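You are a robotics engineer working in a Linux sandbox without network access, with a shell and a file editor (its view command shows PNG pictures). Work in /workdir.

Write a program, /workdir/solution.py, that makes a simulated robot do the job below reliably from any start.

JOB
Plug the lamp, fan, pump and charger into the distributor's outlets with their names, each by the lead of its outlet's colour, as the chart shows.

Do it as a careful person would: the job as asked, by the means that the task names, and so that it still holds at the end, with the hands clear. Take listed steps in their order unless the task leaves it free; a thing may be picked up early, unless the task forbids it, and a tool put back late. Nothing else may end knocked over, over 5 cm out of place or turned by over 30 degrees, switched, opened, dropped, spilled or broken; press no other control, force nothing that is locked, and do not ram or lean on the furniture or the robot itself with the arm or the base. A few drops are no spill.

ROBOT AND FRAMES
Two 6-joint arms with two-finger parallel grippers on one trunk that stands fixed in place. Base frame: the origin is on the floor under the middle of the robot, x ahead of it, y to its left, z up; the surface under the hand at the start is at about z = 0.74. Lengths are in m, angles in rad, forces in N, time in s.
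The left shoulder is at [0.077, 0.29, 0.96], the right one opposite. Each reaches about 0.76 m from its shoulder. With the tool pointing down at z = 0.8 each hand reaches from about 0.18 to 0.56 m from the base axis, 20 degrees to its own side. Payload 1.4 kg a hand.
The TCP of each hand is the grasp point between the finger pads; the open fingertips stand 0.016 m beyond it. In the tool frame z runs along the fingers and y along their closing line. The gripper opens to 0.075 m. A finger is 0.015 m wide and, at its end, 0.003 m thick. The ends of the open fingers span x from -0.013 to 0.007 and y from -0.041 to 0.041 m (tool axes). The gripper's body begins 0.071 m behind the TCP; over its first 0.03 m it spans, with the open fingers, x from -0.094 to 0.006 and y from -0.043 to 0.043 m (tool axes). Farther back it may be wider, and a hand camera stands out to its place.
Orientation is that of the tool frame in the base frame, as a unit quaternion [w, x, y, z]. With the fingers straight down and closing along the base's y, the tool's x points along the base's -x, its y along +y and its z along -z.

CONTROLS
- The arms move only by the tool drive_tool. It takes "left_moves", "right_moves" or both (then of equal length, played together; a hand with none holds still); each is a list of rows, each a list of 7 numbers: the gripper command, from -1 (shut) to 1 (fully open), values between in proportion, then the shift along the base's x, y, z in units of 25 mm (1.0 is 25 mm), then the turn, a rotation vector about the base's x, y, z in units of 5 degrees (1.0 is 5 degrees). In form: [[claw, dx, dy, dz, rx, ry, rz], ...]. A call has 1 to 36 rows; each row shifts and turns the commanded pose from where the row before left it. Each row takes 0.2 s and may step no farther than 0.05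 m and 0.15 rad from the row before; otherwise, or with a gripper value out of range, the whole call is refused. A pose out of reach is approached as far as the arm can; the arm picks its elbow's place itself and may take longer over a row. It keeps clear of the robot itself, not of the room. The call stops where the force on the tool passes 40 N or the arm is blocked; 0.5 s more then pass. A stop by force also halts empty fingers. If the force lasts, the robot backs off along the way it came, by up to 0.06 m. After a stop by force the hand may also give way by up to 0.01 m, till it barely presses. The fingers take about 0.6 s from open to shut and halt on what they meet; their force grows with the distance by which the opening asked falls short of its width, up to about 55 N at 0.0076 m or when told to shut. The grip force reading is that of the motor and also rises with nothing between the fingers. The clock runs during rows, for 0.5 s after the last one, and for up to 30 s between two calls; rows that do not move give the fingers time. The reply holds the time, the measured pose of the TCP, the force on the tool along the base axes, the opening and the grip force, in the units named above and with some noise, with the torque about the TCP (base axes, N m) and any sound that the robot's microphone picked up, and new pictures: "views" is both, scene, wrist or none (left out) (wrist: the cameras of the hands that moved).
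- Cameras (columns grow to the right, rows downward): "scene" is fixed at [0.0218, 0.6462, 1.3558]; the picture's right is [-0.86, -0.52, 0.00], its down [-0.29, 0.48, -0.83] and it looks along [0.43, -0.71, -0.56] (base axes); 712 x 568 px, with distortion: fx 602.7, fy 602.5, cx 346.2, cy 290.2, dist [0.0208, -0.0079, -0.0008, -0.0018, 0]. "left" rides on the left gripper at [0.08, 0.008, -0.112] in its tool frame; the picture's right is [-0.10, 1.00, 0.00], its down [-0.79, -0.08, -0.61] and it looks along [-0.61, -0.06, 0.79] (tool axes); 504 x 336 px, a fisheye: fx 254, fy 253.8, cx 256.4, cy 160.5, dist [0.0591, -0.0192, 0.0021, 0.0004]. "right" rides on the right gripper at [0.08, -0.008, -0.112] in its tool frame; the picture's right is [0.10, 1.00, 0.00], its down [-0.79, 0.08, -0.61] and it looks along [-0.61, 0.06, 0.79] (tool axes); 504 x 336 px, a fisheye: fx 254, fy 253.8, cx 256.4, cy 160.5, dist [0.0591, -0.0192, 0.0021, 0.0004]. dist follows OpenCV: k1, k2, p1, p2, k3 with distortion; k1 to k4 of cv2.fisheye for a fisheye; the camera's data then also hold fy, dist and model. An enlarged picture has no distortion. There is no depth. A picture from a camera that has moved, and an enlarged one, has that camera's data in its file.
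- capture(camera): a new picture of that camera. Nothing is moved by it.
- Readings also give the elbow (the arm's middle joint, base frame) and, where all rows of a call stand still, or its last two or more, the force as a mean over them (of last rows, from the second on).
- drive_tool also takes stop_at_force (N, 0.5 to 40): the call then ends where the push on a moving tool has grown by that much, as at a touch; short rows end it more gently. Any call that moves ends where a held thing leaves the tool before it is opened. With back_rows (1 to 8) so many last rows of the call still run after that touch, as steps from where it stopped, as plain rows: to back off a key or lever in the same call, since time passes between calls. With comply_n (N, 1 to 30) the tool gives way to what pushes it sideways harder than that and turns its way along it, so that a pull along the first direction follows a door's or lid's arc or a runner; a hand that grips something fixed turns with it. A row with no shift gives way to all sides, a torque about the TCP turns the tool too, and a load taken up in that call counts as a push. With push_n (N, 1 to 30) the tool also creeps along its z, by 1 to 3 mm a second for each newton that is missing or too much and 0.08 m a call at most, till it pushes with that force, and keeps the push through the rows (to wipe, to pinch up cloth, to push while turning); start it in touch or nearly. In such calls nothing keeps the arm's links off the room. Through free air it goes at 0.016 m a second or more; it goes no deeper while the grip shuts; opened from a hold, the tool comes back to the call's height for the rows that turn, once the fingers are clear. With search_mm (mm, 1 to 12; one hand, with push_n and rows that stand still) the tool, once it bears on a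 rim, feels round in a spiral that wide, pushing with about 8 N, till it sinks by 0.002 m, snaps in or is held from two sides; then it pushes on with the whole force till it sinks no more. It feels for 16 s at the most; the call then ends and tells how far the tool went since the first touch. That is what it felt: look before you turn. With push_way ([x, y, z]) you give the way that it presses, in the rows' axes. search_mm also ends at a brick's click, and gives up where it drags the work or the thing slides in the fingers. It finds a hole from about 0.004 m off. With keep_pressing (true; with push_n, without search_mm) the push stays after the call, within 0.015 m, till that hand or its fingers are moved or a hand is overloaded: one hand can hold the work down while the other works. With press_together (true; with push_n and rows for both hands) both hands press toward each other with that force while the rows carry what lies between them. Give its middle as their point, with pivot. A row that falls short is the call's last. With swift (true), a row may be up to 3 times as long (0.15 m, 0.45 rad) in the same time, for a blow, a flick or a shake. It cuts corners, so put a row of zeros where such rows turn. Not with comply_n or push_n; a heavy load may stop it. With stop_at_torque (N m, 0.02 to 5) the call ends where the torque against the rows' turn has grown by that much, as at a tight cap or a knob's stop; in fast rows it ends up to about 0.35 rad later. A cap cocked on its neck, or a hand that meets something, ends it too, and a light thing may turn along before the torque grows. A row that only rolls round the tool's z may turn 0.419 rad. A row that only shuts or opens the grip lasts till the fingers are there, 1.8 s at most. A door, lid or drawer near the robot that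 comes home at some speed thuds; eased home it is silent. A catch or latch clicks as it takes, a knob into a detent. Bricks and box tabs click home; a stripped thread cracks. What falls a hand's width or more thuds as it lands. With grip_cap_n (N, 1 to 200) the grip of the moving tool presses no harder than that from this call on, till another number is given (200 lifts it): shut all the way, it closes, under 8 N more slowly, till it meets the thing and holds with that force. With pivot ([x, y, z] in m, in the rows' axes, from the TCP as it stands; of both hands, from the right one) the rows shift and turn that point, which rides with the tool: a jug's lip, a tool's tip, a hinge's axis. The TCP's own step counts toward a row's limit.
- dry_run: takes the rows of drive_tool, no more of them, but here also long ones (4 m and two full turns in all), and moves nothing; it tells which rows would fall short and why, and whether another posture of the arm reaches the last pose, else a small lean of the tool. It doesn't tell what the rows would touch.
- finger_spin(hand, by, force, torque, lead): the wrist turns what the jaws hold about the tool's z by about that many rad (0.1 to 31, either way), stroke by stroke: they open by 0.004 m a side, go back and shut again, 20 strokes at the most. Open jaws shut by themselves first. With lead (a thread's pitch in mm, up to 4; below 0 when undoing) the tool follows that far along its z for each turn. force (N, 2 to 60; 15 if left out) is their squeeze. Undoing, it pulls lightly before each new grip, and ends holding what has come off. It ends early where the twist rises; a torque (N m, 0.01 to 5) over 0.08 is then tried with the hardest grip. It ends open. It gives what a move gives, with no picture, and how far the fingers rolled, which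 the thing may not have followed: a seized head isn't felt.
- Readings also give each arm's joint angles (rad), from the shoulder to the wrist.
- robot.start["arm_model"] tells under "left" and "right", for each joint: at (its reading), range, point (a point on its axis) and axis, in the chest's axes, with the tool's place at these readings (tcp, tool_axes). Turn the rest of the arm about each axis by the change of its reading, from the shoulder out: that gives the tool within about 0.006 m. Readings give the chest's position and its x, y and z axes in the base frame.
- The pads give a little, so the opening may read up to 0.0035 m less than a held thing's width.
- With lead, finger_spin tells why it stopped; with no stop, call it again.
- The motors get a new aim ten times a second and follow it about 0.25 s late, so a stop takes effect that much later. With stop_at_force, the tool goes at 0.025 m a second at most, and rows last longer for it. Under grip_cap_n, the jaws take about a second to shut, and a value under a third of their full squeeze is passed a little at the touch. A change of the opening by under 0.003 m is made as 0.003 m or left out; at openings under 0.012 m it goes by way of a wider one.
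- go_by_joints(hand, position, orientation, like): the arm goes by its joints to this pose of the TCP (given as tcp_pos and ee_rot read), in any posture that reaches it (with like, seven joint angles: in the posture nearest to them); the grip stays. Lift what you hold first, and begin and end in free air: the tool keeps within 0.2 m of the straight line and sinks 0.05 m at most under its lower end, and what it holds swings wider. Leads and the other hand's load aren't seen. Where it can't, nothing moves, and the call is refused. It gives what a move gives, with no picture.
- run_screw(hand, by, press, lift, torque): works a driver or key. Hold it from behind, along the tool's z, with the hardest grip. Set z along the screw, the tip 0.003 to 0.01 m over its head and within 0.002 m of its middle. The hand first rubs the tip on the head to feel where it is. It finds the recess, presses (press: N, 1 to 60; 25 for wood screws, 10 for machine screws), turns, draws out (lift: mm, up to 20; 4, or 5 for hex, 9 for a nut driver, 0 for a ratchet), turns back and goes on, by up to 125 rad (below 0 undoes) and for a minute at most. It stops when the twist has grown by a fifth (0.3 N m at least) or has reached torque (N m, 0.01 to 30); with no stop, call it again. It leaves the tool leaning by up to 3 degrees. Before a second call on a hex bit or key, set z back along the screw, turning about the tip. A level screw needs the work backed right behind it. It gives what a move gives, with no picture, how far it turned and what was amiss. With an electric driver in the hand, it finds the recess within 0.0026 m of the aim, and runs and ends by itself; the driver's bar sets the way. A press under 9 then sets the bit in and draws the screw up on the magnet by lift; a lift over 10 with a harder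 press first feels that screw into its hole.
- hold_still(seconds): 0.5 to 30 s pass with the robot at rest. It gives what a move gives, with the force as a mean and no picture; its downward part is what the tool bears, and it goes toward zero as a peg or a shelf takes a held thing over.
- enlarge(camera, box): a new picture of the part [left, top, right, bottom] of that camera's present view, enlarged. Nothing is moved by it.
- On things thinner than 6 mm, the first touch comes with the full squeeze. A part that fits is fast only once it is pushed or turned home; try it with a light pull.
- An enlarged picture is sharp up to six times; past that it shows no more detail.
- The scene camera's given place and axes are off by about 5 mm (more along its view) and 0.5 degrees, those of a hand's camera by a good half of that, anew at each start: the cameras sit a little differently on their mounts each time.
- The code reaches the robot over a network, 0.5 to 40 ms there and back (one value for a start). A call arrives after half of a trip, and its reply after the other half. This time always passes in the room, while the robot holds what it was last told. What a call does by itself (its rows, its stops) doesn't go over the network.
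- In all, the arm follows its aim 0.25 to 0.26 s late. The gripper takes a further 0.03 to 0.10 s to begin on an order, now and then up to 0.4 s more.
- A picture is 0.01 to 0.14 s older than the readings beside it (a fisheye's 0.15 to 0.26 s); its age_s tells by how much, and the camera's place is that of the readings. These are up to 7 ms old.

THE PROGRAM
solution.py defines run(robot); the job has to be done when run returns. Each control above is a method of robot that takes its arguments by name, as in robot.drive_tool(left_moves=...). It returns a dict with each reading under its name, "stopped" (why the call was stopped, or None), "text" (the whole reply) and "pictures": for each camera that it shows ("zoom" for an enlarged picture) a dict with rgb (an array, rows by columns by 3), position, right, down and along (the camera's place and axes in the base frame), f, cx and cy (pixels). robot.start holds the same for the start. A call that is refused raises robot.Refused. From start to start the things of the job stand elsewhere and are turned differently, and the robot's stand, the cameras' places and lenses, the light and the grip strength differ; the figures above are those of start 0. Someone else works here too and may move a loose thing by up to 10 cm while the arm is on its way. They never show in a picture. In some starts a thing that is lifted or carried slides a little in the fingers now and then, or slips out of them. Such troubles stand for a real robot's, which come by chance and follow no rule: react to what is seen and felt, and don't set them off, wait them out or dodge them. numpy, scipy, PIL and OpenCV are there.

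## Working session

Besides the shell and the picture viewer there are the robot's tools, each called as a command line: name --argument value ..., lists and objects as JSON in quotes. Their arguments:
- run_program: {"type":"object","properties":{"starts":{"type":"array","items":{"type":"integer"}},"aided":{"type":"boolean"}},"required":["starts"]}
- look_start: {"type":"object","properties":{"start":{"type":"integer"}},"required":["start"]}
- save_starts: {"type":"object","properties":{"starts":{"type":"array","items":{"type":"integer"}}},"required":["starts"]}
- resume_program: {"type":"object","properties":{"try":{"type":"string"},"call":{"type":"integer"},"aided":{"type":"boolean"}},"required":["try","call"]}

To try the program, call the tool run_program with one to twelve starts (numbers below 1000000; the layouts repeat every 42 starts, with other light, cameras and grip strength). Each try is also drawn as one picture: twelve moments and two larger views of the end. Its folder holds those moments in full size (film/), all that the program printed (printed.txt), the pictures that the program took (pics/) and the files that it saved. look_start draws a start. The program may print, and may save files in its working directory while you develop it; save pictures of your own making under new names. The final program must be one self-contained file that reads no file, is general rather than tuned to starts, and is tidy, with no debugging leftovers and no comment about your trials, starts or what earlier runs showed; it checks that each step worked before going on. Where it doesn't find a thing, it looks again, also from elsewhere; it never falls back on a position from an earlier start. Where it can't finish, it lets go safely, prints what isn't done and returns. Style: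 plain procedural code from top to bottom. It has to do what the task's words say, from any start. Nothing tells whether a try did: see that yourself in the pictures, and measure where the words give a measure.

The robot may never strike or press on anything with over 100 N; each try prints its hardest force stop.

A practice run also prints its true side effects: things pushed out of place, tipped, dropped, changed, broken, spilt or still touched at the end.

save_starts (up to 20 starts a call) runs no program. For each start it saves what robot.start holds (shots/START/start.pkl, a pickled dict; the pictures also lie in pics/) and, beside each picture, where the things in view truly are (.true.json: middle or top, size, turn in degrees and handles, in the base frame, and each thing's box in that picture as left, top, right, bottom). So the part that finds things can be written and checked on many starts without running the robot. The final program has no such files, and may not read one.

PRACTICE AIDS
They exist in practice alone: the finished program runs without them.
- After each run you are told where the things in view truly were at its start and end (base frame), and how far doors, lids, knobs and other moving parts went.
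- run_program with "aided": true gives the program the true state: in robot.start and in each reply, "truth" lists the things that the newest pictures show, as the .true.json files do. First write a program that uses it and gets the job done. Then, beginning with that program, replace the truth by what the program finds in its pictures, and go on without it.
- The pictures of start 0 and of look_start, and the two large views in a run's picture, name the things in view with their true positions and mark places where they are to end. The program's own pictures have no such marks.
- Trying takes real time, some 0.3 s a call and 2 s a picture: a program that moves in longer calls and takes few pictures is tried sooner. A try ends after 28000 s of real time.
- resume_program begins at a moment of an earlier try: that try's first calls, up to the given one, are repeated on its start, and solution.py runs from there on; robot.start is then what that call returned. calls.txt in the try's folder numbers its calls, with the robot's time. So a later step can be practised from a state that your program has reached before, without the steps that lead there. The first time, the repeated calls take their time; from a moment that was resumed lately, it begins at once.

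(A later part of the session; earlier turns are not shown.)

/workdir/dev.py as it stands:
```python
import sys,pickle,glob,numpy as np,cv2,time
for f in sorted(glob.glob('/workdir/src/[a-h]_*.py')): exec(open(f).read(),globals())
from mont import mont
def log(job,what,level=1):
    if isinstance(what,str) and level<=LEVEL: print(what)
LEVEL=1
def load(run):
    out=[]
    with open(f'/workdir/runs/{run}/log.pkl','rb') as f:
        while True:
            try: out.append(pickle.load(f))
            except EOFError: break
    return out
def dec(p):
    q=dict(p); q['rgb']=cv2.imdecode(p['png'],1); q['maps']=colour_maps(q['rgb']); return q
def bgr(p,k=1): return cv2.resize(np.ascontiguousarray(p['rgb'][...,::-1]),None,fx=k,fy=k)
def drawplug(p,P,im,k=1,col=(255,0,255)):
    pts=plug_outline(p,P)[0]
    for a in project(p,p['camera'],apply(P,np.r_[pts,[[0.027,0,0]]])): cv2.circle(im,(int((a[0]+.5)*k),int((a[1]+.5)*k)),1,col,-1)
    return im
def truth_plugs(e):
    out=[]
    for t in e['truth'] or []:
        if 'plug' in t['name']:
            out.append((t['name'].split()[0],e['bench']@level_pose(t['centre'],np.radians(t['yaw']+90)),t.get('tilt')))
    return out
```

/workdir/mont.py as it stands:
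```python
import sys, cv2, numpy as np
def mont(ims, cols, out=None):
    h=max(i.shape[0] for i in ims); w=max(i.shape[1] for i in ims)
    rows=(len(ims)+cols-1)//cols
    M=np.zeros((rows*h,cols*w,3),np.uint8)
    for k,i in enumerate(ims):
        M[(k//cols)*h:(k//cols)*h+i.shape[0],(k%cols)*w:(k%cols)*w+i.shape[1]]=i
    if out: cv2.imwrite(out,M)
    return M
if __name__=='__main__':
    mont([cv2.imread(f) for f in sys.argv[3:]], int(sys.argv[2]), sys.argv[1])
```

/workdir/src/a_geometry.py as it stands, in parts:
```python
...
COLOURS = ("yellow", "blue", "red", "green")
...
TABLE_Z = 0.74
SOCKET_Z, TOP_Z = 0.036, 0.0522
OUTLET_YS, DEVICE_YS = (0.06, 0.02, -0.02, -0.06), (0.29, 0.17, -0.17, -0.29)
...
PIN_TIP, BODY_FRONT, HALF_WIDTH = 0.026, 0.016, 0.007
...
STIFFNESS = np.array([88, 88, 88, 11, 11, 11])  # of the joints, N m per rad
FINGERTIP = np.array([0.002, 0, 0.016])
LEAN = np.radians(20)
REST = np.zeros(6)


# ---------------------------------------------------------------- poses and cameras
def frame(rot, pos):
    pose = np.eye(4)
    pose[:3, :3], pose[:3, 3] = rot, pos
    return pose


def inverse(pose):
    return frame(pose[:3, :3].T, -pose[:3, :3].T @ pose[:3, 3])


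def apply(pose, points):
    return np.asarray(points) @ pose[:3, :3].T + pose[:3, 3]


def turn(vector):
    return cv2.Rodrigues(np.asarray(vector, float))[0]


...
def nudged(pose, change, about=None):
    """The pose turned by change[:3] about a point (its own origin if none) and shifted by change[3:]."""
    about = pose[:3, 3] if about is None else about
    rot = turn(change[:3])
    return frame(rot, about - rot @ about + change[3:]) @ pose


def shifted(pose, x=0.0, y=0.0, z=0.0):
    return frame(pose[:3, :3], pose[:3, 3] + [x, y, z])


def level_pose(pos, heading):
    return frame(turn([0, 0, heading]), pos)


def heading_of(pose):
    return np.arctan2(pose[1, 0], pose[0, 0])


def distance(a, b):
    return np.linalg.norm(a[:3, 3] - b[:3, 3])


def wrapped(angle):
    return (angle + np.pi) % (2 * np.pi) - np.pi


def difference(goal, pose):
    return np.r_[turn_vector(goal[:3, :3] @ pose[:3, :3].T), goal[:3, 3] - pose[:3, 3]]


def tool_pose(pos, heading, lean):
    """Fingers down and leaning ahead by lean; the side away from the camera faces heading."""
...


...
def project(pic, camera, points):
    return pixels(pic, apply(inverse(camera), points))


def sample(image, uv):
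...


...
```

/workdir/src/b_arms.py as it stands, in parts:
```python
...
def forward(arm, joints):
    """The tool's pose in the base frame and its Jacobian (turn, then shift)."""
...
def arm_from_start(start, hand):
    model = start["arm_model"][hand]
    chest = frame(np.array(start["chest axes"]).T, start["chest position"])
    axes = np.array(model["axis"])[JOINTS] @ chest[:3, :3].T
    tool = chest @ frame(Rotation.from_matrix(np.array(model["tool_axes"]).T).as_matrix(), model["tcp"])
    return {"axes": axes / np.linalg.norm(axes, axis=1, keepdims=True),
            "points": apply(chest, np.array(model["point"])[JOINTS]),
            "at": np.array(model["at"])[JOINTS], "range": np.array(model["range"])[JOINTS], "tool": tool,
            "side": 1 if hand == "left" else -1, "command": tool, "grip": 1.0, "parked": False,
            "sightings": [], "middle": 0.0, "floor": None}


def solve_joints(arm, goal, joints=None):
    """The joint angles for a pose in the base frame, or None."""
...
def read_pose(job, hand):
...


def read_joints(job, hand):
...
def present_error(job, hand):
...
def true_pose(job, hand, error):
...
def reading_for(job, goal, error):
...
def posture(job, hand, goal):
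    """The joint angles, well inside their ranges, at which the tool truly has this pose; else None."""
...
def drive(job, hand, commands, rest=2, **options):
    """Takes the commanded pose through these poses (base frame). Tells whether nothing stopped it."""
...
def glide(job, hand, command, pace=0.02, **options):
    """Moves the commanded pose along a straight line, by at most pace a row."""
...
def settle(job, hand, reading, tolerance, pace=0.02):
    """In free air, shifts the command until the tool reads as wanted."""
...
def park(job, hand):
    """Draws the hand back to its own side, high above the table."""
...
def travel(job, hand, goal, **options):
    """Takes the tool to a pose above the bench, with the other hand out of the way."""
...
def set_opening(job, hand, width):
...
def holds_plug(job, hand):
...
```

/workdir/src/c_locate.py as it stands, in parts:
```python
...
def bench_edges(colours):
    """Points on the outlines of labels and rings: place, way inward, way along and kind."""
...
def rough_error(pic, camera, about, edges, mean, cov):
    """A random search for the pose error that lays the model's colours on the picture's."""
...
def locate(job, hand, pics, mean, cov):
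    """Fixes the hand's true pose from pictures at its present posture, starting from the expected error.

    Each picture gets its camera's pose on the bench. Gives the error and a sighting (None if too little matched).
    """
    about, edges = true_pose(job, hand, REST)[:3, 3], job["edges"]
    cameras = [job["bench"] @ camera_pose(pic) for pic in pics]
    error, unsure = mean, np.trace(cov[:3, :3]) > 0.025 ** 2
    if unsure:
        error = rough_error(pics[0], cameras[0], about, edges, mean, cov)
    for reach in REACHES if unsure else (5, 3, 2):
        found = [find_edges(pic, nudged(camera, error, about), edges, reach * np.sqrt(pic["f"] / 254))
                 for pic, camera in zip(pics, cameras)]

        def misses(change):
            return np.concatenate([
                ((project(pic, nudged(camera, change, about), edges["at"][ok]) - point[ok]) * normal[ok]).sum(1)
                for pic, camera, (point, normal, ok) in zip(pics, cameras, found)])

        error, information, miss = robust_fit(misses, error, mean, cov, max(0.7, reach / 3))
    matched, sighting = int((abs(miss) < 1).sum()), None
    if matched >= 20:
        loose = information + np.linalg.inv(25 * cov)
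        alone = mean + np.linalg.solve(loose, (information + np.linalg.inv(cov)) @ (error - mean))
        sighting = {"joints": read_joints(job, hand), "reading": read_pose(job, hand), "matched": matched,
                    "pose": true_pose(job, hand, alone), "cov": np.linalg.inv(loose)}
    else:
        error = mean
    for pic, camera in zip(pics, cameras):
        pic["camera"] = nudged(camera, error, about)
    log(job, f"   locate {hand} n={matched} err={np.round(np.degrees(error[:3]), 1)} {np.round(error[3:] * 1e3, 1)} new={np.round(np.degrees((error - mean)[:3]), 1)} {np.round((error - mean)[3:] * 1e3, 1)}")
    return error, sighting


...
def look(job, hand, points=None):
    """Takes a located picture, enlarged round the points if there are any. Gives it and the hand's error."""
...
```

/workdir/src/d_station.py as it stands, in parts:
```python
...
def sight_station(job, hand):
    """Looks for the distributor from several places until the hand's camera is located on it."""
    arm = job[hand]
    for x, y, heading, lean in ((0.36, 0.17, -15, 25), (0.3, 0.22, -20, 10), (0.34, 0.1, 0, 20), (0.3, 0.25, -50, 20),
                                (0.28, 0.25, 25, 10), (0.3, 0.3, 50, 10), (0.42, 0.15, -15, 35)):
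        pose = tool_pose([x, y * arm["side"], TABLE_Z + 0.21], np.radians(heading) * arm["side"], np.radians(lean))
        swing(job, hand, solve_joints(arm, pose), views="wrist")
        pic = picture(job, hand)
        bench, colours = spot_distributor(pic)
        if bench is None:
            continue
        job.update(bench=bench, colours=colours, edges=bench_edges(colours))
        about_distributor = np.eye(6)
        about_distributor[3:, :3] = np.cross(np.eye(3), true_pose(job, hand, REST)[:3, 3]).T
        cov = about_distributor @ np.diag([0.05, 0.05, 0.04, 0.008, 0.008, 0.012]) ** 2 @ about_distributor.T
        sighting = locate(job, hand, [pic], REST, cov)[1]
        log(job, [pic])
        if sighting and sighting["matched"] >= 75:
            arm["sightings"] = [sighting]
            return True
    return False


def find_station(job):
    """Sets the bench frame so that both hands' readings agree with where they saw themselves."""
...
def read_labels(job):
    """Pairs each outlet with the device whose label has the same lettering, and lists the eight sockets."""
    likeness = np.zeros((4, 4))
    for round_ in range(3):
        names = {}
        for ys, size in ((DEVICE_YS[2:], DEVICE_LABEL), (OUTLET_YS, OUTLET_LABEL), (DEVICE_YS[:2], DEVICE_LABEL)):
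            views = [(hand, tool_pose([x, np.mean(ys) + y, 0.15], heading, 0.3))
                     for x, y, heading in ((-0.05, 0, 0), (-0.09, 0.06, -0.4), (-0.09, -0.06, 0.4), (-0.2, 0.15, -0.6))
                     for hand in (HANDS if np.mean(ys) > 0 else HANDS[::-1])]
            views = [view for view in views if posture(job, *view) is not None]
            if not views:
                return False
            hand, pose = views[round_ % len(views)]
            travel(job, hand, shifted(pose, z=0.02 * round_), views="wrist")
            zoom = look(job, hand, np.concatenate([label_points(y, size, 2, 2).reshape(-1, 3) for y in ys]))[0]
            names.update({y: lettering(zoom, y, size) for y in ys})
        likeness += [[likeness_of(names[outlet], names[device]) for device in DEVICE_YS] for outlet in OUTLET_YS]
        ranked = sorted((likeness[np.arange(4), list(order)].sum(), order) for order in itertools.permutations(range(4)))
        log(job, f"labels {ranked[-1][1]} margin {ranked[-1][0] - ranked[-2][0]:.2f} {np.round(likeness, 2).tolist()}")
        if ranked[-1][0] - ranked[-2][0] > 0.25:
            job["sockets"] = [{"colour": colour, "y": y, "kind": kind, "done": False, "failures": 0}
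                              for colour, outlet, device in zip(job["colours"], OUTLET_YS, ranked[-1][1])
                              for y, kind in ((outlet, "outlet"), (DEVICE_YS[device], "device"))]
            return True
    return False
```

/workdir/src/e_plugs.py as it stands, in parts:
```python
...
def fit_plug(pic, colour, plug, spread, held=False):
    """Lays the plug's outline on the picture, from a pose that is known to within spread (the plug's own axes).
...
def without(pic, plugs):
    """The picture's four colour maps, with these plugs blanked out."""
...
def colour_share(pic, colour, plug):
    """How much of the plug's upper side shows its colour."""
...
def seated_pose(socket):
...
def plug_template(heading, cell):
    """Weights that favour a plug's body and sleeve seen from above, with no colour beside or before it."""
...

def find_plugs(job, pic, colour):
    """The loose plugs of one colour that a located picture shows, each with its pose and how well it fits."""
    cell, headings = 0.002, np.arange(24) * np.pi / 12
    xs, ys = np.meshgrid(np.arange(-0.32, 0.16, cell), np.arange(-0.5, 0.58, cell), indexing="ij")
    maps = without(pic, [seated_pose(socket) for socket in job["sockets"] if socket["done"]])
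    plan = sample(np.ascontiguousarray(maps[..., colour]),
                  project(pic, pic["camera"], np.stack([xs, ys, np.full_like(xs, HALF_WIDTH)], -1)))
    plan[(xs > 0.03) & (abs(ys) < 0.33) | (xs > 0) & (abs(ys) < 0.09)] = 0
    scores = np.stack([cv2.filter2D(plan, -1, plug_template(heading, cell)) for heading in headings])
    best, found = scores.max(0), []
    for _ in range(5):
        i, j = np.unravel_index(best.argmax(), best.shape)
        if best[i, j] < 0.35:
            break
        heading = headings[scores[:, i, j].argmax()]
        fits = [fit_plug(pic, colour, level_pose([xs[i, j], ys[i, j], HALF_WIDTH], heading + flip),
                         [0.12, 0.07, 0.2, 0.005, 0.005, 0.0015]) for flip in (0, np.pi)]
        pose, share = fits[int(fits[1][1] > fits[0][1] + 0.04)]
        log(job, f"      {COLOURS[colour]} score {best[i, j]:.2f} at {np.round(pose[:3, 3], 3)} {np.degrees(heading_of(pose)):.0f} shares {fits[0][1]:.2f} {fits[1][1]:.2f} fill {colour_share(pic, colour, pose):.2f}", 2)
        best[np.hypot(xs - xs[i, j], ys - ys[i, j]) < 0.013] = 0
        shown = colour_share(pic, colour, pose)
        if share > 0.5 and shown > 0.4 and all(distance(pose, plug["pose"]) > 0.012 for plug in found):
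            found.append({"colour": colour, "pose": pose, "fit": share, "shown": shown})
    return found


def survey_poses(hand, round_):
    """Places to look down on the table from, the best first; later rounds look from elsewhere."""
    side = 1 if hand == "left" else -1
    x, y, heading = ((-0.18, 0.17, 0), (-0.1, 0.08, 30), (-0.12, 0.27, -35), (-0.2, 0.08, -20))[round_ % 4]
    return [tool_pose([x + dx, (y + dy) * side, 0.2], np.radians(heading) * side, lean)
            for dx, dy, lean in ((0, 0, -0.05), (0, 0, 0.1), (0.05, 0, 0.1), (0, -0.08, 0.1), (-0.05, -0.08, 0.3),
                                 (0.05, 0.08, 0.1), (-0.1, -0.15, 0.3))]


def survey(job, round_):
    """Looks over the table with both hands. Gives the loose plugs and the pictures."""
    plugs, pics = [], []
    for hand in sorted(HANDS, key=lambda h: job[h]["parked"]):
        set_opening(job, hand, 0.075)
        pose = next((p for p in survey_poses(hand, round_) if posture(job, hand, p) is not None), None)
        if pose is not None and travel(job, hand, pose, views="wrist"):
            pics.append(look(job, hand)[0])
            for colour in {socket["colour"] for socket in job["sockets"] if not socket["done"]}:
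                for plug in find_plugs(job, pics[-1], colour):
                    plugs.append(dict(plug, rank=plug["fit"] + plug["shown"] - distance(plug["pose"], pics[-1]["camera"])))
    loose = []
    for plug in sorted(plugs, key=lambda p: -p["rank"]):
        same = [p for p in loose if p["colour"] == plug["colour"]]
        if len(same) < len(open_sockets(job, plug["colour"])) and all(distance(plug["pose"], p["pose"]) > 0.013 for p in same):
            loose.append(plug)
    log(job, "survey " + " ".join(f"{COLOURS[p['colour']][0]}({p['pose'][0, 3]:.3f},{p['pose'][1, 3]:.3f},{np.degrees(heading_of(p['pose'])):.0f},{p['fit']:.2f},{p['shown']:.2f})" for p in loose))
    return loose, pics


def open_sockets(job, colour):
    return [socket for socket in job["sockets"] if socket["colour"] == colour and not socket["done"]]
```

```bash
cd /workdir && python3 - <<'EOF'
s=open('src/c_locate.py').read()
s=s.replace('''    error, unsure = mean, np.trace(cov[:3, :3]) > 0.025 ** 2
    if unsure:
        error = rough_error(pics[0], cameras[0], about, edges, mean, cov)
    for reach in REACHES if unsure else (5, 3, 2):
''','''    error = mean
    if np.trace(cov[:3, :3]) > 0.025 ** 2:
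        error = rough_error(pics[0], cameras[0], about, edges, mean, cov)
    for reach in (5, 3, 2):
''')
open('src/c_locate.py','w').write(s)

s=open('src/b_arms.py').read()
s=s.replace('''"sightings": [], "middle": 0.0, "floor": None}''','''"sightings": [], "middle": 0.0}''')
open('src/b_arms.py','w').write(s)

s=open('src/a_geometry.py').read()
s=s.replace('''LEAN = np.radians(20)
''','''LEAN = np.radians(20)
GRIP_ALONG, GRIP_DEPTH = -0.008, 0.006  # the fingertips' place before and below a plug's middle
HOVER = 0.07
''')
open('src/a_geometry.py','w').write(s)

s=open('src/d_station.py').read()
s=s.replace('''    arm = job[hand]
    for x, y, heading, lean in''','''    arm = job[hand]
    set_opening(job, hand, 0.005)
    for x, y, heading, lean in''')
s=s.replace("ranked[-2][0] > 0.25","ranked[-2][0] > 0.35")
open('src/d_station.py','w').write(s)

s=open('src/e_plugs.py').read()
a=s.index('def find_plugs'); b=s.index('def survey_poses')
s=s[:a]+'''def find_plugs(job, pic, colour, region=(-0.32, 0.16, -0.42, 0.58)):
    """The loose plugs of one colour that a located picture shows, each with its pose and how well it fits."""
    cell, headings = 0.002, np.arange(24) * np.pi / 12
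    xs, ys = np.meshgrid(np.arange(*region[:2], cell), np.arange(*region[2:], cell), indexing="ij")
    maps = without(pic, [seated_pose(socket) for socket in job["sockets"] if socket["done"]])
    plan = sample(np.ascontiguousarray(maps[..., colour]),
                  project(pic, pic["camera"], np.stack([xs, ys, np.full_like(xs, HALF_WIDTH)], -1)))
    plan[(xs > 0.03) & (abs(ys) < 0.33) | (xs > 0) & (abs(ys) < 0.09)] = 0
    scores = np.stack([cv2.filter2D(plan, -1, plug_template(heading, cell), borderType=cv2.BORDER_CONSTANT)
                       for heading in headings])
    best, found = scores.max(0), []
    for _ in range(8):
        i, j = np.unravel_index(best.argmax(), best.shape)
        if best[i, j] < 0.35:
            break
        heading = headings[scores[:, i, j].argmax()]
        fits = [fit_plug(pic, colour, level_pose([xs[i, j], ys[i, j], HALF_WIDTH], heading + flip),
                         [0.12, 0.07, 0.2, 0.005, 0.005, 0.002]) for flip in (0, np.pi)]
        pose, share = fits[int(fits[1][1] > fits[0][1] + 0.06)]
        log(job, f"      {COLOURS[colour]} score {best[i, j]:.2f} at {brief(pose)} shares {fits[0][1]:.2f} {fits[1][1]:.2f} fill {colour_share(pic, colour, pose):.2f}", 2)
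        best[np.hypot(xs - xs[i, j], ys - ys[i, j]) < 0.012] = 0
        shown = colour_share(pic, colour, pose)
        if share > 0.5 and shown > 0.4 and all(distance(pose, plug["pose"]) > 0.012 for plug in found):
            found.append({"colour": colour, "pose": pose, "fit": share, "shown": shown})
            local = apply(inverse(pose), np.stack([xs, ys, np.full_like(xs, HALF_WIDTH)], -1))
            best[(abs(local[..., 0]) < 0.03) & (abs(local[..., 1]) < 0.011)] = 0
    return found


'''+s[b:]
s=s.replace("set_opening(job, hand, 0.075)","set_opening(job, hand, 0.005)")
s=s.replace('''            loose.append(plug)
''','''            loose.append(plug)
    for plug in loose:
        for close_up in job["close_ups"]:
            if close_up["colour"] == plug["colour"] and distance(close_up["pose"], plug["pose"]) < 0.008:
                if np.cos(heading_of(close_up["pose"]) - heading_of(plug["pose"])) < 0:
                    plug["pose"] = plug["pose"] @ level_pose([0, 0, 0], np.pi)
''')
open('src/e_plugs.py','w').write(s)
EOF
cat > src/f_plan.py <<'EOF'
# ---------------------------------------------------------------- choosing what to do next

def hand_points(opening):
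    """Points on the outside of the fingers, the gripper's body and its camera, in the tool's axes."""
    depth = np.arange(-0.016, 0.101, 0.006)
    knots = (-0.016, 0, 0.02, 0.04, 0.055, 0.1)
    front = np.interp(depth, knots, (-0.004, -0.015, -0.03, -0.052, -0.09, -0.094))
    side = opening / 2 + np.interp(depth, knots, (0.004, 0.008, 0.014, 0.025, 0.03, 0.035))
    gripper = [[x, y, -d] for d, f, s in zip(depth, front, side)
               for x in np.linspace(f, 0.008, 4) for y in (-s, -opening / 2, opening / 2, s)]
    return np.array(gripper + list(itertools.product((0.065, 0.11), (-0.025, 0, 0.025), (-0.1, -0.14))))


def collides(job, tool, opening, margin=0.003):
    """Whether the hand in this pose would touch a box, a device's board, a seated plug or the robot's stand."""
    boxes = [(0, -0.092, 0.092, TOP_Z), (0.045, -0.345, 0.345, 0.14)]
    boxes += [(0, y - 0.027, y + 0.027, TOP_Z) for y in DEVICE_YS]
    boxes += [(-0.042, s["y"] - HALF_WIDTH, s["y"] + HALF_WIDTH, SOCKET_Z + HALF_WIDTH) for s in job["sockets"] if s["done"]]
    points = apply(tool, hand_points(opening))
    x, y, z = points.T
    return (apply(inverse(job["bench"]), points)[:, 0].min() < 0.135
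            or any(((x > front - margin) & (y > right - margin) & (y < left + margin) & (z < top + margin)).any()
                   for front, right, left, top in boxes))


def grasp_pose(plug, backward=False, lean=LEAN, along=GRIP_ALONG):
    """The tool's pose with its fingertips beside the plug and its camera over the cord (backward: over the pin)."""
    tool = tool_pose([0, 0, 0], heading_of(plug) + np.pi * backward, lean)
    tip = apply(plug, [0 if backward else along, 0, 0]) - [0, 0, GRIP_DEPTH]
    return shifted(tool, *(tip - tool[:3, :3] @ FINGERTIP))


def can_grasp(job, hand, tool):
    return not collides(job, tool, 0.024) and all(posture(job, hand, shifted(tool, z=z)) is not None for z in (0, HOVER))


def before(socket, held, x, y=0.0, z=0.0):
    """The tool's pose that puts the held plug's middle at x on the socket's axis."""
    return level_pose([x, socket["y"] + y, SOCKET_Z + z], 0) @ inverse(held)


def joint_give(job, hand, joints, held):
    """How far each joint's aim has to lead it for the pin to push into a socket with one newton."""
    pose, jacobian = forward(job[hand], joints)
    way = job["bench"][0, :3]
    return jacobian.T @ np.r_[np.cross(pose[:3, :3] @ apply(held, [PIN_TIP, 0, 0]), way), way] / STIFFNESS


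def can_insert(job, hand, socket, held):
    seated = before(socket, held, -BODY_FRONT)
    joints = posture(job, hand, seated)
    if joints is None or collides(job, seated, 0.014, 0) or posture(job, hand, before(socket, held, -0.062, z=0.05)) is None:
        return False
    pushing = joints + 26 * joint_give(job, hand, joints, held)
    return bool(((pushing > job[hand]["range"][:, 0]) & (pushing < job[hand]["range"][:, 1])).all())


def usual_hold():
    return inverse(grasp_pose(np.eye(4)))


def clutter(views, pose, xs, ys):
    """How much of a patch of the table, given in a pose's own axes, lies under leads."""
    flat = level_pose([*pose[:2, 3], 0.004], heading_of(pose))
    points = apply(flat, [[[x, y, 0] for x in xs for y in ys]])
    return max(float(sample(maps, project(pic, pic["camera"], points)).max(2).mean()) for pic, maps in views)


def tried_before(job, plug):
    return sum(colour == plug["colour"] and distance(pose, plug["pose"]) < 0.03 for colour, pose in job["tries"])


def direct_moves(job, plug, mate):
    """The ways to take a plug straight to a socket, each with its cost."""
    moves, sockets = [], open_sockets(job, plug["colour"])
    for hand in HANDS:
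        if not can_grasp(job, hand, grasp_pose(plug["pose"])):
            continue
        for socket in sockets:
            if can_insert(job, hand, socket, usual_hold()):
                goal = seated_pose(socket)
                stretch = np.linalg.norm((goal[:3, 3] - apply(job["bench"], job[hand]["points"][0]))[:2])
                crossed = mate is not None and ((apply(inverse(plug["pose"]), mate["pose"][:3, 3])[1] > 0)
                                                == (socket["y"] == max(s["y"] for s in sockets)))
                moves.append({"cost": 2 * distance(goal, plug["pose"]) + 8 * max(stretch - 0.48, 0) + 0.5 * crossed
                              + socket["failures"], "hand": hand, "plug": plug, "socket": socket,
                              "backward": False, "lean": LEAN})
    return moves


def relay_moves(job, plug):
    """The ways to pick a plug up only to lay it down better, each with its cost."""
    return [{"cost": 2.5 + backward + abs(lean - LEAN) + abs(plug["pose"][1, 3] - 0.25 * job[hand]["side"]),
             "hand": hand, "plug": plug, "socket": None, "backward": backward, "lean": lean}
            for hand in HANDS for backward in (False, True) for lean in (LEAN, 0, 0.55, -0.3)
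            if can_grasp(job, hand, grasp_pose(plug["pose"], backward, lean))]


def choose_move(job, loose, pics):
    """The cheapest move: a lead that is begun comes first, and so does a plug that lies free."""
    moves = []
    for plug in loose:
        mate = next((p for p in loose if p is not plug and p["colour"] == plug["colour"]), None)
        views = [(pic, without(pic, [plug["pose"]])) for pic in pics]
        crowded = clutter(views, plug["pose"], np.arange(-0.016, 0.006, 0.002), np.r_[0.011:0.02:0.002, -0.019:-0.01:0.002])
        cost = (3 * crowded + 2 * (1 - plug["shown"]) + 1.2 * tried_before(job, plug)
                - 2.5 * (len(open_sockets(job, plug["colour"])) == 1))
        moves += [dict(move, cost=move["cost"] + cost) for move in direct_moves(job, plug, mate) + relay_moves(job, plug)]
    return min(moves, key=lambda move: move["cost"], default=None)


def choose_spot(job, move, pics):
    """A free place on the table to lay the plug, from which a hand can take it to a socket."""
    plug, hand = move["plug"], move["hand"]
    colour = plug["colour"]
    takers = [h for h in HANDS if any(can_insert(job, h, s, usual_hold()) for s in open_sockets(job, colour))]
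    anchors = [seated_pose(s) for s in job["sockets"] if s["colour"] == colour and s["done"]]
    views = [(pic, pic["maps"][..., [c for c in range(4) if c != colour]]) for pic in pics]
    spots = []
    for x, y, heading in itertools.product((-0.07, -0.1, -0.13, -0.16), np.arange(-0.3, 0.31, 0.03), np.arange(-3, 4) * 0.45):
        spot = level_pose([x, y, HALF_WIDTH], heading)
        if all(0.09 < distance(spot, anchor) < 0.33 for anchor in anchors):
            spots.append((6 * clutter(views, spot, np.arange(-0.03, 0.031, 0.005), np.arange(-0.028, 0.03, 0.004))
                          + distance(spot, plug["pose"]) + 0.15 * abs(wrapped(heading - heading_of(plug["pose"])))
                          + 2 * abs(x + 0.11) + tried_before(job, {"colour": colour, "pose": spot}), spot))
    spots = [spot for _, spot in sorted(spots, key=lambda item: item[0])
             if can_grasp(job, hand, grasp_pose(spot, move["backward"], move["lean"]))]
    for leeway in (0.025, 0):
        for spot, taker in itertools.product(spots, takers):
            if all(can_grasp(job, taker, grasp_pose(nudged(spot, np.array([0, 0, 15, 0, 1, 0]) * side * leeway)))
                   for side in (-1, 1)):
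                return spot
    return min(spots, key=lambda spot: abs(spot[1, 3]) + abs(heading_of(spot)), default=None)


EOF
cat > src/g_handle.py <<'EOF'
# ---------------------------------------------------------------- picking plugs up and laying them down

def around(pose, reach):
    return apply(pose, [[x, y, 0] for x in (-reach, reach) for y in (-reach, reach)])


def sight_loose(job, hand, plug):
    """Looks closely at a plug on the table. Gives it as now seen (None if it is gone), the picture and the hand's error."""
    zoom, error = look(job, hand, around(plug["pose"], 0.034))
    x, y = plug["pose"][:2, 3]
    found = find_plugs(job, zoom, plug["colour"], (x - 0.05, x + 0.05, y - 0.05, y + 0.05))
    seen = min(found, key=lambda p: distance(p["pose"], plug["pose"]), default=None)
    log(job, f"   close-up {brief(seen['pose']) + ' fit %.2f' % seen['fit'] if seen else None} {true_plug(job, plug)}")
    return seen, zoom, error


def choose_grip(job, move, plug, pic):
    """The grasp and opening that keep the fingers off other leads; a plug that was missed is taken higher or elsewhere."""
    views, grips = [(pic, without(pic, [plug["pose"]]))], []
    misses = tried_before(job, plug)
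    for along, opening, aside in itertools.product((GRIP_ALONG, -0.011, -0.004), (0.03, 0.025, 0.021), (0, -0.003, 0.003)):
        tool = grasp_pose(plug["pose"], move["backward"], move["lean"], along)
        tool = shifted(tool, *(plug["pose"][:3, 1] * aside - tool[:3, 1] * job[move["hand"]]["middle"]))
        if opening / 2 - abs(aside) < 0.0102 or collides(job, tool, opening, 0.001):
            continue
        xs = np.arange(-0.009, 0.0091, 0.0015) + (0 if move["backward"] else along)
        swept = sum(clutter(views, plug["pose"], xs, side * np.arange(0.009, opening / 2 + side * aside + 0.005, 0.001))
                    * (opening / 2 + side * aside - 0.004) for side in (-1, 1))
        grips.append((swept + 0.03 * abs(along - GRIP_ALONG) + 0.03 * (0.03 - opening) + 0.05 * abs(aside), swept, opening, tool))
    if not grips:
        return None, None
    _, swept, opening, tool = min(grips, key=lambda grip: grip[0])
    log(job, f"   grip swept {swept * 1e3:.1f} opening {opening} misses {misses}")
    return shifted(tool, z=0.004 * ((swept > 0.001) + misses) % 0.008), opening


def close_on(job, hand, tool, error):
    """Lowers the open fingers to the tool pose and shuts them. Tells whether they hold a plug."""
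    if not settle(job, hand, reading_for(job, shifted(tool, z=0.018), error), 0.001):
        return False
    miss = difference(reading_for(job, tool, error), read_pose(job, hand))
    if not glide(job, hand, nudged(job[hand]["command"], miss), 0.008, rest=1):
        return False
    log(job, f"   down miss {np.round(difference(reading_for(job, tool, error), read_pose(job, hand))[3:] * 1e3, 1)}")
    set_opening(job, hand, 0)
    drive(job, hand, [], rest=4)
    log(job, f"   shut {job['reply'][hand + '_grip_width']}")
    return holds_plug(job, hand)


def let_go(job, hand, opening=0.026, back=0.0, **options):
    """Opens the fingers a little and draws the hand up."""
    set_opening(job, hand, opening)
    drive(job, hand, [], rest=3)
    rise = max(TABLE_Z + 0.11 - read_pose(job, hand)[2, 3], 0.01)
    start = job[hand]["command"]
    glide(job, hand, shifted(start, z=min(rise, 0.03)), 0.012, rest=0)
    glide(job, hand, shifted(start, *(-back * job["bench"][0, :2]), rise), 0.025, **options)


def pick(job, move):
    """Takes the plug off the table. Gives its expected pose in the tool's axes, or None with the hand empty."""
    hand, plug = move["hand"], move["plug"]
    set_opening(job, hand, 0.03)
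    tool = grasp_pose(plug["pose"], move["backward"], move["lean"])
    if not travel(job, hand, shifted(tool, z=HOVER), views="wrist"):
        return None
    for height in (0.03, None):
        seen, zoom, error = sight_loose(job, hand, plug)
        if seen is None:
            return None
        job["close_ups"] = [seen]
        if np.cos(heading_of(seen["pose"]) - heading_of(plug["pose"])) < 0.7:
            return None
        plug = seen
        tool, opening = choose_grip(job, move, plug, zoom)
        if tool is None or posture(job, hand, tool) is None:
            return None
        set_opening(job, hand, opening)
        if height:
            miss = difference(reading_for(job, shifted(tool, z=height), error), read_pose(job, hand))
            if not glide(job, hand, nudged(job[hand]["command"], miss), 0.015, views="wrist"):
                let_go(job, hand, opening)
                return None
    job["close_ups"] = []
    if close_on(job, hand, tool, error):
        glide(job, hand, shifted(job[hand]["command"], z=HOVER + 0.01), 0.015, rest=0)
    if not holds_plug(job, hand):
        let_go(job, hand, opening)
        return None
    held = inverse(tool) @ plug["pose"]
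    return held


def lay_down(job, move, spot):
    """Lays the held plug on the table and lets go."""
    hand = move["hand"]
    if spot is not None:
        tool = grasp_pose(spot, move["backward"], move["lean"])
        if travel(job, hand, shifted(tool, z=HOVER), views="wrist") and holds_plug(job, hand):
            goal = reading_for(job, shifted(tool, z=0.002), look(job, hand)[1])
            glide(job, hand, nudged(job[hand]["command"], difference(goal, read_pose(job, hand))), 0.012)
    let_go(job, hand, 0.03)


# ---------------------------------------------------------------- plugging in

def squared(held, middle):
    """The pose in the tool's axes that a plug takes between shut fingers."""
    along = held[:3, 0] * [1, 0, 1] / np.linalg.norm(held[[0, 2], 0])
    return frame(np.array([along, [0, 1, 0], np.cross(along, [0, 1, 0])]).T, [held[0, 3], middle, held[2, 3]])


def sight_held(job, hand, socket, held):
    """Looks at the plug in the fingers and at the socket. Gives the plug in the tool's axes, or None, and the hand's error."""
    plug = true_pose(job, hand, present_error(job, hand)) @ held
    zoom, error = look(job, hand, np.r_[around(plug, 0.028), [[0.02, socket["y"], TOP_Z]]])
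    tool = true_pose(job, hand, error)
    prior, spread = squared(held, job[hand]["middle"]), [0.015, 0.07, 0.012, 0.0025, 0.002, 0.0025]
    pose, share = fit_plug(zoom, socket["colour"], tool @ prior, spread, held=True)
    if share < 0.7:
        slides = [frame(turn([0, pitch, 0]), [x, 0, z])
                  for pitch, x, z in itertools.product((-0.4, -0.2, 0, 0.2, 0.4), (-0.006, 0, 0.006), (-0.005, 0, 0.004))]
        fits = [fit_plug(zoom, socket["colour"], tool @ prior @ slide, spread, held=True) for slide in slides]
        pose, share = max(fits + [(pose, share + 0.05)], key=lambda fit: fit[1])
    log(job, f"   held {brief(pose)} share {share:.2f} change {np.round(difference(inverse(prior) @ inverse(tool) @ pose, np.eye(4)) * [57, 57, 57, 1e3, 1e3, 1e3], 1)} {true_plug(job, dict(colour=socket['colour'], pose=pose))}")
    if share < 0.45 or colour_share(zoom, socket["colour"], pose) < 0.4:
        return None, error
    held = inverse(tool) @ pose
    job[hand]["middle"] = held[1, 3]
    return held, error


def advance(job, hand, aim, held):
    """How far the pin reads beyond where the aim puts it, along the socket."""
    pin = apply(held, [PIN_TIP, 0, 0])
    return job["bench"][0, :3] @ (apply(read_pose(job, hand), pin) - apply(aim, pin))


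def press(job, hand, aim, slack, held, forces):
    """Pushes the pin along the socket with these forces in turn, the soft joints led so that the plug stays level."""
    arm = job[hand]
    level = shifted(aim, *(job["bench"][0, :3] * advance(job, hand, aim, held)))
    joints = solve_joints(arm, level, read_joints(job, hand))
    give = joint_give(job, hand, joints, held)
    drive(job, hand, [nudged(forward(arm, joints + force * give)[0], slack) for force in forces], rest=1)
    log(job, f"   press {max(forces)}->{forces[-1]} depth {advance(job, hand, aim, held) * 1e3:.1f} off {np.round(difference(read_pose(job, hand), aim) * [57, 57, 57, 1e3, 1e3, 1e3], 1)} F {job['reply'][hand + '_force']} snap {'snap' in job['reply']['text']}")
    return advance(job, hand, aim, held)


def push_home(job, hand, aim, slack, held):
    """Pushes harder each time until the plug snaps in, and eases off."""
    for peak in (24, 28, 31):
        press(job, hand, aim, slack, held, [*np.linspace(12, peak, 4), peak, *np.linspace(peak - 5, 4, 4)])
        snapped = "snap" in job["reply"]["text"]
        if job["reply"]["stopped"]:
            press(job, hand, aim, slack, held, [4, 8, 10, 6])
        if snapped or not holds_plug(job, hand):
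            break
    press(job, hand, aim, slack, held, [2, 0])


def enter(job, hand, socket, held, error, offset):
    """Brings the pin to the socket, feels whether it sinks in, and if so pushes it home."""
    arm = job[hand]
    if not settle(job, hand, reading_for(job, before(socket, held, -0.037, *offset), error), 0.001, 0.01):
        return False
    error = look(job, hand, around(seated_pose(socket), 0.03))[1]
    slack = None
    for x in (-0.034, -0.031, -0.029, -0.026, -0.023):
        goal = reading_for(job, before(socket, held, x, *offset), error)
        if x > -0.028:
            glide(job, hand, shifted(arm["command"], *(job["bench"][0, :3] * 0.003)), rest=1)
        else:
            glide(job, hand, nudged(arm["command"], 0.8 * difference(goal, read_pose(job, hand))), rest=1)
            slack = difference(arm["command"], read_pose(job, hand))
        log(job, f"   near {x} miss {np.round(difference(read_pose(job, hand), goal) * [57, 57, 57, 1e3, 1e3, 1e3], 1)}")
    aim = reading_for(job, before(socket, held, -PIN_TIP, *offset), error)
    touch = press(job, hand, aim, slack, held, [1, 2])
    press(job, hand, aim, slack, held, [3.5, 5])
    depth = press(job, hand, aim, slack, held, [7, 9])
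    if depth - touch < 0.0038 and depth < 0.0065:
        press(job, hand, aim, slack, held, [5, 2, 0])
        return False
    push_home(job, hand, aim, slack, held)
    return True


def insert(job, hand, socket, held):
    """Carries the plug to the socket and pushes it in. Tells whether it went in; if not, it is held clear or lost."""
    if not travel(job, hand, before(socket, held, -0.062, z=0.05), rest=0):
        return False
    error = present_error(job, hand)
    for offset in ((0, 0), (0, 0), (0, 0.002), (0, -0.002), (0.002, 0), (-0.002, 0), (0, 0.0035), (0, -0.0035)):
        miss = difference(reading_for(job, before(socket, held, -0.062), error), read_pose(job, hand))
        glide(job, hand, nudged(job[hand]["command"], miss), 0.012, views="wrist")
        if not holds_plug(job, hand):
            return False
        held, error = sight_held(job, hand, socket, held)
        if held is None or not can_insert(job, hand, socket, held):
            return False
        if enter(job, hand, socket, held, error, offset):
            return True
    glide(job, hand, shifted(job[hand]["command"], *(-0.04 * job["bench"][0, :3])), 0.012)
    return False


def sight_socket(job, hand, socket):
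    """Looks closely at a socket. Gives the pose of the plug that sits in it, or None, and the hand's error."""
    zoom, error = look(job, hand, around(seated_pose(socket), 0.03))
    fits = [fit_plug(zoom, socket["colour"], shifted(seated_pose(socket), x=out), [0.3, 0.02, 0.02, 0.003, 0.0004, 0.0004])
            for out in (0, -0.005)]
    pose, share = max(fits, key=lambda fit: fit[1])
    log(job, f"   socket {socket['y']} {brief(pose)} share {share:.2f} fill {colour_share(zoom, socket['colour'], pose):.2f} {true_plug(job, dict(colour=socket['colour'], pose=pose))}")
    return (pose if share > 0.35 and colour_share(zoom, socket["colour"], pose) > 0.5 else None), error


def confirm(job, hand, socket):
    """With the hand above the socket: sees whether its plug is fully in, and presses on one that stands out."""
    for _ in range(3):
        plug, error = sight_socket(job, hand, socket)
        if plug is None or plug[0, 3] > -BODY_FRONT - 0.002:
            return plug is not None
        plug = level_pose([plug[0, 3], socket["y"], SOCKET_Z], 0)
        tool = shifted(grasp_pose(plug), y=-job[hand]["middle"])
        set_opening(job, hand, 0.026)
        settle(job, hand, reading_for(job, shifted(tool, z=0.04), error), 0.003)
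        if close_on(job, hand, tool, error):
            aim = read_pose(job, hand)
            push_home(job, hand, aim, difference(job[hand]["command"], aim), inverse(tool) @ plug)
        let_go(job, hand, back=0.03, views="wrist")
    return True


EOF
cat > src/h_main.py <<'EOF'
# ---------------------------------------------------------------- the job

def make_move(job, move, pics):
    """Picks a plug up, then plugs it in or lays it down. Tells whether it could be picked up."""
    hand, socket = move["hand"], move["socket"]
    log(job, f"MOVE {hand} {COLOURS[move['plug']['colour']]} {brief(move['plug']['pose'])} -> {socket and socket['y']} back {move['backward']} lean {move['lean']:.2f} cost {move['cost']:.2f}")
    held = pick(job, move)
    if held is None:
        job["tries"].append((move["plug"]["colour"], move["plug"]["pose"]))
        return False
    if socket and insert(job, hand, socket, held):
        let_go(job, hand, back=0.03, views="wrist")
        socket["done"] = confirm(job, hand, socket)
    else:
        spot = choose_spot(job, move, pics) if holds_plug(job, hand) else None
        log(job, f"   spot {spot is not None and brief(spot)}")
        lay_down(job, move, spot)
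    if socket:
        socket["failures"] += not socket["done"]
    return True


def check_sockets(job):
    """Looks at every socket once more, since handling one lead can tug at another."""
    for socket in sorted(job["sockets"], key=lambda s: s["y"]):
        view = before(socket, usual_hold(), -0.046, z=0.065)
        for hand in HANDS if socket["y"] > 0.1 else HANDS[::-1]:
            set_opening(job, hand, 0.026)
            if travel(job, hand, view, views="wrist"):
                socket["done"] = confirm(job, hand, socket)
                break


def plug_in_all(job):
    round_ = 0
    for _ in range(45):
        loose, pics = survey(job, round_)
        move = choose_move(job, loose, pics)
        if move is None or not make_move(job, move, pics):
            round_ += 1
        if all(socket["done"] for socket in job["sockets"]):
            check_sockets(job)
        if all(socket["done"] for socket in job["sockets"]) or round_ > 16:
            return


def run(robot):
    job = {"robot": robot, "reply": robot.start, "bench": shifted(np.eye(4), -1, 0, -TABLE_Z),
           "sockets": [], "tries": [], "close_ups": []}
    job.update({hand: arm_from_start(robot.start, hand) for hand in HANDS})
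    if not (find_station(job) and read_labels(job)):
        print("Not done: the distributor and the labels could not be made out, so nothing is plugged in.")
    else:
        plug_in_all(job)
    for hand in HANDS:
        park(job, hand)
    for socket in job["sockets"]:
        if not socket["done"]:
            print(f"Not done: the {COLOURS[socket['colour']]} lead is not plugged into its {socket['kind']}.")
EOF
cat >> src/z_debug.py <<'EOF'
def brief(p):
    return f"({p[0,3]*1e3:.1f},{p[1,3]*1e3:.1f},{p[2,3]*1e3:.1f} h{np.degrees(heading_of(p)):.1f} p{np.degrees(np.arcsin(p[2,0])):.1f})"
def true_plug(job, plug):
    ts = [t for t in job["reply"].get("truth") or [] if t["name"] == COLOURS[plug["colour"]] + " plug"]
    if not ts: return ""
    t = min(ts, key=lambda t: np.linalg.norm(apply(job["bench"], t["centre"]) - plug["pose"][:3, 3]))
    return f"TRUE {t['centre']} yaw {t['yaw']} tilt {t.get('tilt')}"
EOF
rm src/x_collect.py
cat > build.sh <<'EOF'
#!/bin/bash
cd /workdir
if [ "$1" = final ]; then cat src/[a-h]_*.py | grep -v '^ *log(' > solution.py; else cat src/[a-h]_*.py src/z_debug.py > solution.py; fi
python3 -m pyflakes solution.py 2>/dev/null; python3 -c "import ast;ast.parse(open('solution.py').read())"; wc -l solution.py
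EOF
chmod +x build.sh; ./build.sh
cat >> dev.py <<'EOF'
def brief(p):
    return f"({p[0,3]*1e3:.1f},{p[1,3]*1e3:.1f},{p[2,3]*1e3:.1f} h{np.degrees(heading_of(p)):.1f} p{np.degrees(np.arcsin(p[2,0])):.1f})"
def true_plug(job,plug): return ''
def fake_job(start,e):
    st=pickle.load(open(f'/workdir/shots/{start%42}/start.pkl','rb'))
    job=dict(reply=e['reply'],bench=e['bench'],sockets=e['sockets'],tries=[],close_ups=[],edges=bench_edges([0,1,2,3]))
    job.update({h:arm_from_start(st,h) for h in HANDS}); return job
EOF
cat > t6.py <<'EOF'
import dev
from dev import *
for s in (2,13,22,24):
    L=load(f'013_start{s}'); job=fake_job(s,L[-1]); pics=[dec(e['pics'][0]) for e in L[-2:]]
    print(s,[(h,[k['y'] for k in job['sockets'] if can_insert(job,h,k,usual_hold())]) for h in HANDS])
    t=time.time(); loose=[]
    for p in pics:
        for c in range(4):
            for q in find_plugs(job,p,c):
                if all(distance(q['pose'],o['pose'])>0.013 for o in loose): loose.append(q)
    print(time.time()-t); t=time.time()
    for q in loose: print('  ',COLOURS[q['colour']],brief(q['pose']),round(q['fit'],2),[(m['hand'],m['socket']['y'],round(m['cost'],2)) for m in direct_moves(job,q,None)],len(relay_moves(job,q)))
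    t=time.time(); m=choose_move(job,loose,pics); print(m['hand'],m['cost'],brief(m['plug']['pose']),m['socket'],time.time()-t)
    q=[q for q in loose if q['colour']==1][0]; m=min(relay_moves(job,q),key=lambda m:m['cost']); [k for k in job['sockets'] if k['y']==0.02][0]['done']=True
    t=time.time(); print(m['hand'],brief(choose_spot(job,m,pics)),time.time()-t)
EOF
python3 t6.py
```

```text
1261 solution.py
2 [('left', [0.06, 0.29, 0.02, -0.02, -0.06, 0.17]), ('right', [0.06, 0.02, -0.17, -0.02, -0.29, -0.06])]
4.300309181213379
   yellow (-93.1,-194.2,6.0 h-110.3 p-3.2) 0.81 [] 4
   yellow (-52.2,-213.1,6.0 h-111.2 p-2.0) 0.81 [] 3
   blue (-125.3,200.2,5.7 h96.2 p-0.1) 0.89 [] 7
   blue (-80.6,205.1,6.0 h96.3 p0.0) 0.88 [] 6
   red (-113.5,-279.7,6.6 h-88.3 p-2.6) 0.74 [('right', -0.02, np.float64(0.72)), ('right', -0.29, np.float64(0.2))] 8
   red (-158.6,-276.7,7.1 h-89.5 p-2.7) 0.79 [('right', -0.02, np.float64(0.75)), ('right', -0.29, np.float64(0.29))] 8
   green (-25.5,378.2,5.9 h97.1 p-2.2) 0.93 [('left', -0.06, np.float64(1.32)), ('left', 0.17, np.float64(0.42))] 7
   green (18.3,384.8,6.9 h-86.0 p3.7) 0.55 [] 2
left 0.42108910043723774 (-25.5,378.2,5.9 h97.1 p-2.2) {'colour': 3, 'y': 0.17, 'kind': 'device', 'done': False, 'failures': 0} 0.7920444011688232
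left (-130.0,120.0,7.0 h77.3 p0.0) 2.9486162662506104
13 [('left', [0.06, 0.29, 0.02, 0.17]), ('right', [0.06, 0.02, -0.17, -0.02, -0.29, -0.06, 0.17])]
3.8511338233947754
   yellow (-39.2,-238.2,6.0 h111.5 p2.3) 0.82 [] 4
   yellow (-80.3,-260.6,6.8 h-68.4 p0.4) 0.65 [('right', 0.06, np.float64(0.71))] 6
   blue (-164.5,191.8,6.0 h90.5 p-0.7) 0.79 [('right', 0.02, np.float64(0.46)), ('right', -0.17, np.float64(0.78))] 7
   blue (-209.8,190.4,6.6 h90.6 p-0.4) 0.77 [('right', 0.02, np.float64(0.52)), ('right', -0.17, np.float64(0.82))] 7
   red (-140.0,-250.7,6.6 h-105.0 p-2.9) 0.87 [('right', -0.02, np.float64(0.53)), ('right', -0.29, np.float64(0.27))] 8
   red (-187.5,-239.3,7.0 h-104.7 p-4.0) 0.79 [('right', -0.02, np.float64(0.56)), ('right', -0.29, np.float64(0.36))] 8
   green (-102.7,273.0,6.2 h79.9 p-2.1) 0.74 [('left', 0.17, np.float64(0.28))] 9
   green (-56.8,269.8,5.5 h79.9 p-1.3) 0.88 [('left', 0.17, np.float64(0.22))] 9
left 0.2758026285834627 (-102.7,273.0,6.2 h79.9 p-2.1) {'colour': 3, 'y': 0.17, 'kind': 'device', 'done': False, 'failures': 0} 0.7085442543029785
right (-160.0,180.0,7.0 h77.3 p0.0) 3.269195079803467
22 [('left', []), ('right', [0.06, 0.02, -0.17, -0.02, -0.06, 0.17])]
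3.5894289016723633
   yellow (-52.8,-141.2,6.5 h-76.6 p-0.2) 0.88 [('right', 0.06, np.float64(0.41))] 6
   yellow (-96.4,-151.7,6.8 h-79.4 p-0.5) 0.69 [('right', 0.06, np.float64(0.46))] 6
   blue (-78.6,332.6,6.3 h59.6 p-0.8) 0.6 [] 1
   red (-48.7,-336.0,6.5 h-94.4 p-1.4) 0.92 [] 0
   green (-70.0,221.4,6.0 h87.6 p-2.0) 0.78 [('right', -0.06, np.float64(0.58)), ('right', 0.17, np.float64(0.16))] 2
   green (-25.1,223.0,5.8 h-93.2 p2.8) 0.68 [] 0
   blue (-112.9,358.1,5.9 h54.1 p-2.2) 0.86 [] 1
right 0.1611582024084824 (-70.0,221.4,6.0 h87.6 p-2.0) {'colour': 3, 'y': 0.17, 'kind': 'device', 'done': False, 'failures': 0} 0.39528608322143555
right (-100.0,270.0,7.0 h51.6 p0.0) 2.3667073249816895
24 [('left', [0.06, 0.29, 0.02, -0.02, 0.17]), ('right', [0.02, -0.17, -0.02, -0.29, -0.06])]
4.0638957023620605
   yellow (-53.4,-215.6,5.9 h-83.2 p-3.2) 0.94 [] 7
   yellow (-98.9,-217.2,6.8 h-84.6 p-2.9) 0.86 [] 8
   blue (-186.4,236.1,6.0 h88.4 p-0.5) 0.86 [('left', 0.02, np.float64(0.93))] 8
   blue (-141.3,235.0,6.3 h88.7 p-0.1) 0.85 [('left', 0.02, np.float64(0.88))] 8
   red (-100.4,-310.5,6.2 h-88.3 p-2.8) 0.87 [('right', -0.02, np.float64(1.05)), ('right', -0.29, np.float64(0.18))] 8
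   green (-80.1,287.1,6.4 h89.5 p-1.1) 0.65 [('left', 0.17, np.float64(0.27))] 8
   red (-144.6,-308.2,6.3 h-89.7 p-1.9) 0.91 [('right', -0.02, np.float64(1.07)), ('right', -0.29, np.float64(0.27))] 8
   green (-34.4,292.8,5.8 h86.3 p-2.1) 0.81 [] 0
right 0.26637566074565266 (-144.6,-308.2,6.3 h-89.7 p-1.9) {'colour': 2, 'y': -0.29, 'kind': 'device', 'done': False, 'failures': 0} 0.5072312355041504
left (-130.0,90.0,7.0 h77.3 p0.0) 2.9396345615386963
```

```bash
cd /workdir && cat > t7.py <<'EOF'
import dev
from dev import *
np.set_printoptions(linewidth=200,suppress=True)
for s in (13,22,24):
    L=load(f'013_start{s}'); job=fake_job(s,L[-1]); held=usual_hold()
    for h in HANDS:
        for y in (0.29,0.17,0.06,-0.06,-0.17,-0.29):
            row=[]
            for roll in (-0.6,-0.3,0,0.3,0.6):
                T=frame(turn([roll,0,0]),[-0.016,y,SOCKET_Z])@inverse(held)
                q=solve_joints(job[h],reading_for(job,T,REST))
                if q is None: row.append('    -      '); continue
                sv=np.linalg.svd(forward(job[h],q)[1],compute_uv=False)[-1]
                g=joint_give(job,h,q,held); R=job[h]['range']
                m=min((q-R[:,0]).min(),(R[:,1]-q).min()); p=q+26*g; m2=min((p-R[:,0]).min(),(R[:,1]-p).min())
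                row.append(f'{sv:.3f}/{min(m,m2):5.2f}')
            if any('.' in r for r in row): print(s,h[0],f'{y:5}',*row)
EOF
python3 t7.py; python3 mont.py v/a.png 2 shots/22/pics/*scene.png shots/10/pics/*scene.png
```

```text
13 l  0.29 0.146/ 0.98 0.150/ 1.11 0.145/ 1.19 0.134/ 1.02 0.117/ 0.70
13 l  0.17 0.148/ 1.04 0.140/ 1.26 0.125/ 1.03 0.101/ 0.73 0.062/ 0.34
13 l  0.06 0.135/ 1.12 0.115/ 1.15 0.082/ 0.75     -           -      
13 l -0.06 0.098/ 1.03 0.045/ 0.60     -           -           -      
13 r  0.29     -           -           -           -       0.073/ 0.88
13 r  0.17     -           -       0.049/ 0.57 0.100/ 1.06 0.126/ 1.19
13 r  0.06     -       0.080/ 0.58 0.112/ 0.94 0.133/ 1.25 0.145/ 1.05
13 r -0.06 0.104/ 0.66 0.126/ 0.94 0.140/ 1.15 0.148/ 1.14 0.148/ 1.03
13 r -0.17 0.131/ 0.80 0.144/ 1.13 0.150/ 1.13 0.149/ 1.11 0.140/ 0.92
13 r -0.29 0.144/ 0.96 0.150/ 1.10 0.147/ 1.17 0.138/ 1.05 0.122/ 0.73
22 r  0.29     -           -           -       0.083/ 0.94 0.124/ 0.92
22 r  0.17     -       0.054/ 0.26 0.110/ 0.82 0.141/ 1.07 0.160/ 0.97
22 r  0.06 0.091/ 0.28 0.125/ 0.72 0.149/ 0.96 0.165/ 0.85 0.157/ 0.63
22 r -0.06 0.135/ 0.58 0.152/ 0.83 0.166/ 0.72 0.152/ 0.56 0.125/ 0.44
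22 r -0.17 0.130/ 0.67 0.146/ 0.62 0.149/ 0.53 0.138/ 0.49 0.118/ 0.51
22 r -0.29 0.118/ 0.49 0.138/ 0.48 0.152/ 0.54 0.148/ 0.66 0.132/ 0.64
24 l  0.29 0.117/ 0.86 0.127/ 1.08 0.130/ 1.11 0.129/ 1.11 0.121/ 0.90
24 l  0.17 0.131/ 0.98 0.130/ 1.18 0.124/ 1.06 0.112/ 0.91 0.093/ 0.72
24 l  0.06 0.130/ 1.10 0.120/ 1.16 0.101/ 0.91 0.071/ 0.60     -      
24 l -0.06 0.111/ 1.12 0.085/ 0.98 0.022/ 0.37     -           -      
24 l -0.17 0.065/ 0.79     -           -           -           -      
24 r  0.17     -           -           -           -       0.045/ 0.60
24 r  0.06     -           -           -       0.076/ 0.90 0.108/ 1.10
24 r -0.06     -       0.056/ 0.48 0.097/ 0.86 0.120/ 1.17 0.134/ 1.14
24 r -0.17 0.085/ 0.59 0.109/ 0.86 0.126/ 1.06 0.136/ 1.24 0.139/ 1.03
24 r -0.29 0.121/ 0.82 0.132/ 1.10 0.138/ 1.15 0.137/ 1.18 0.131/ 0.92
```

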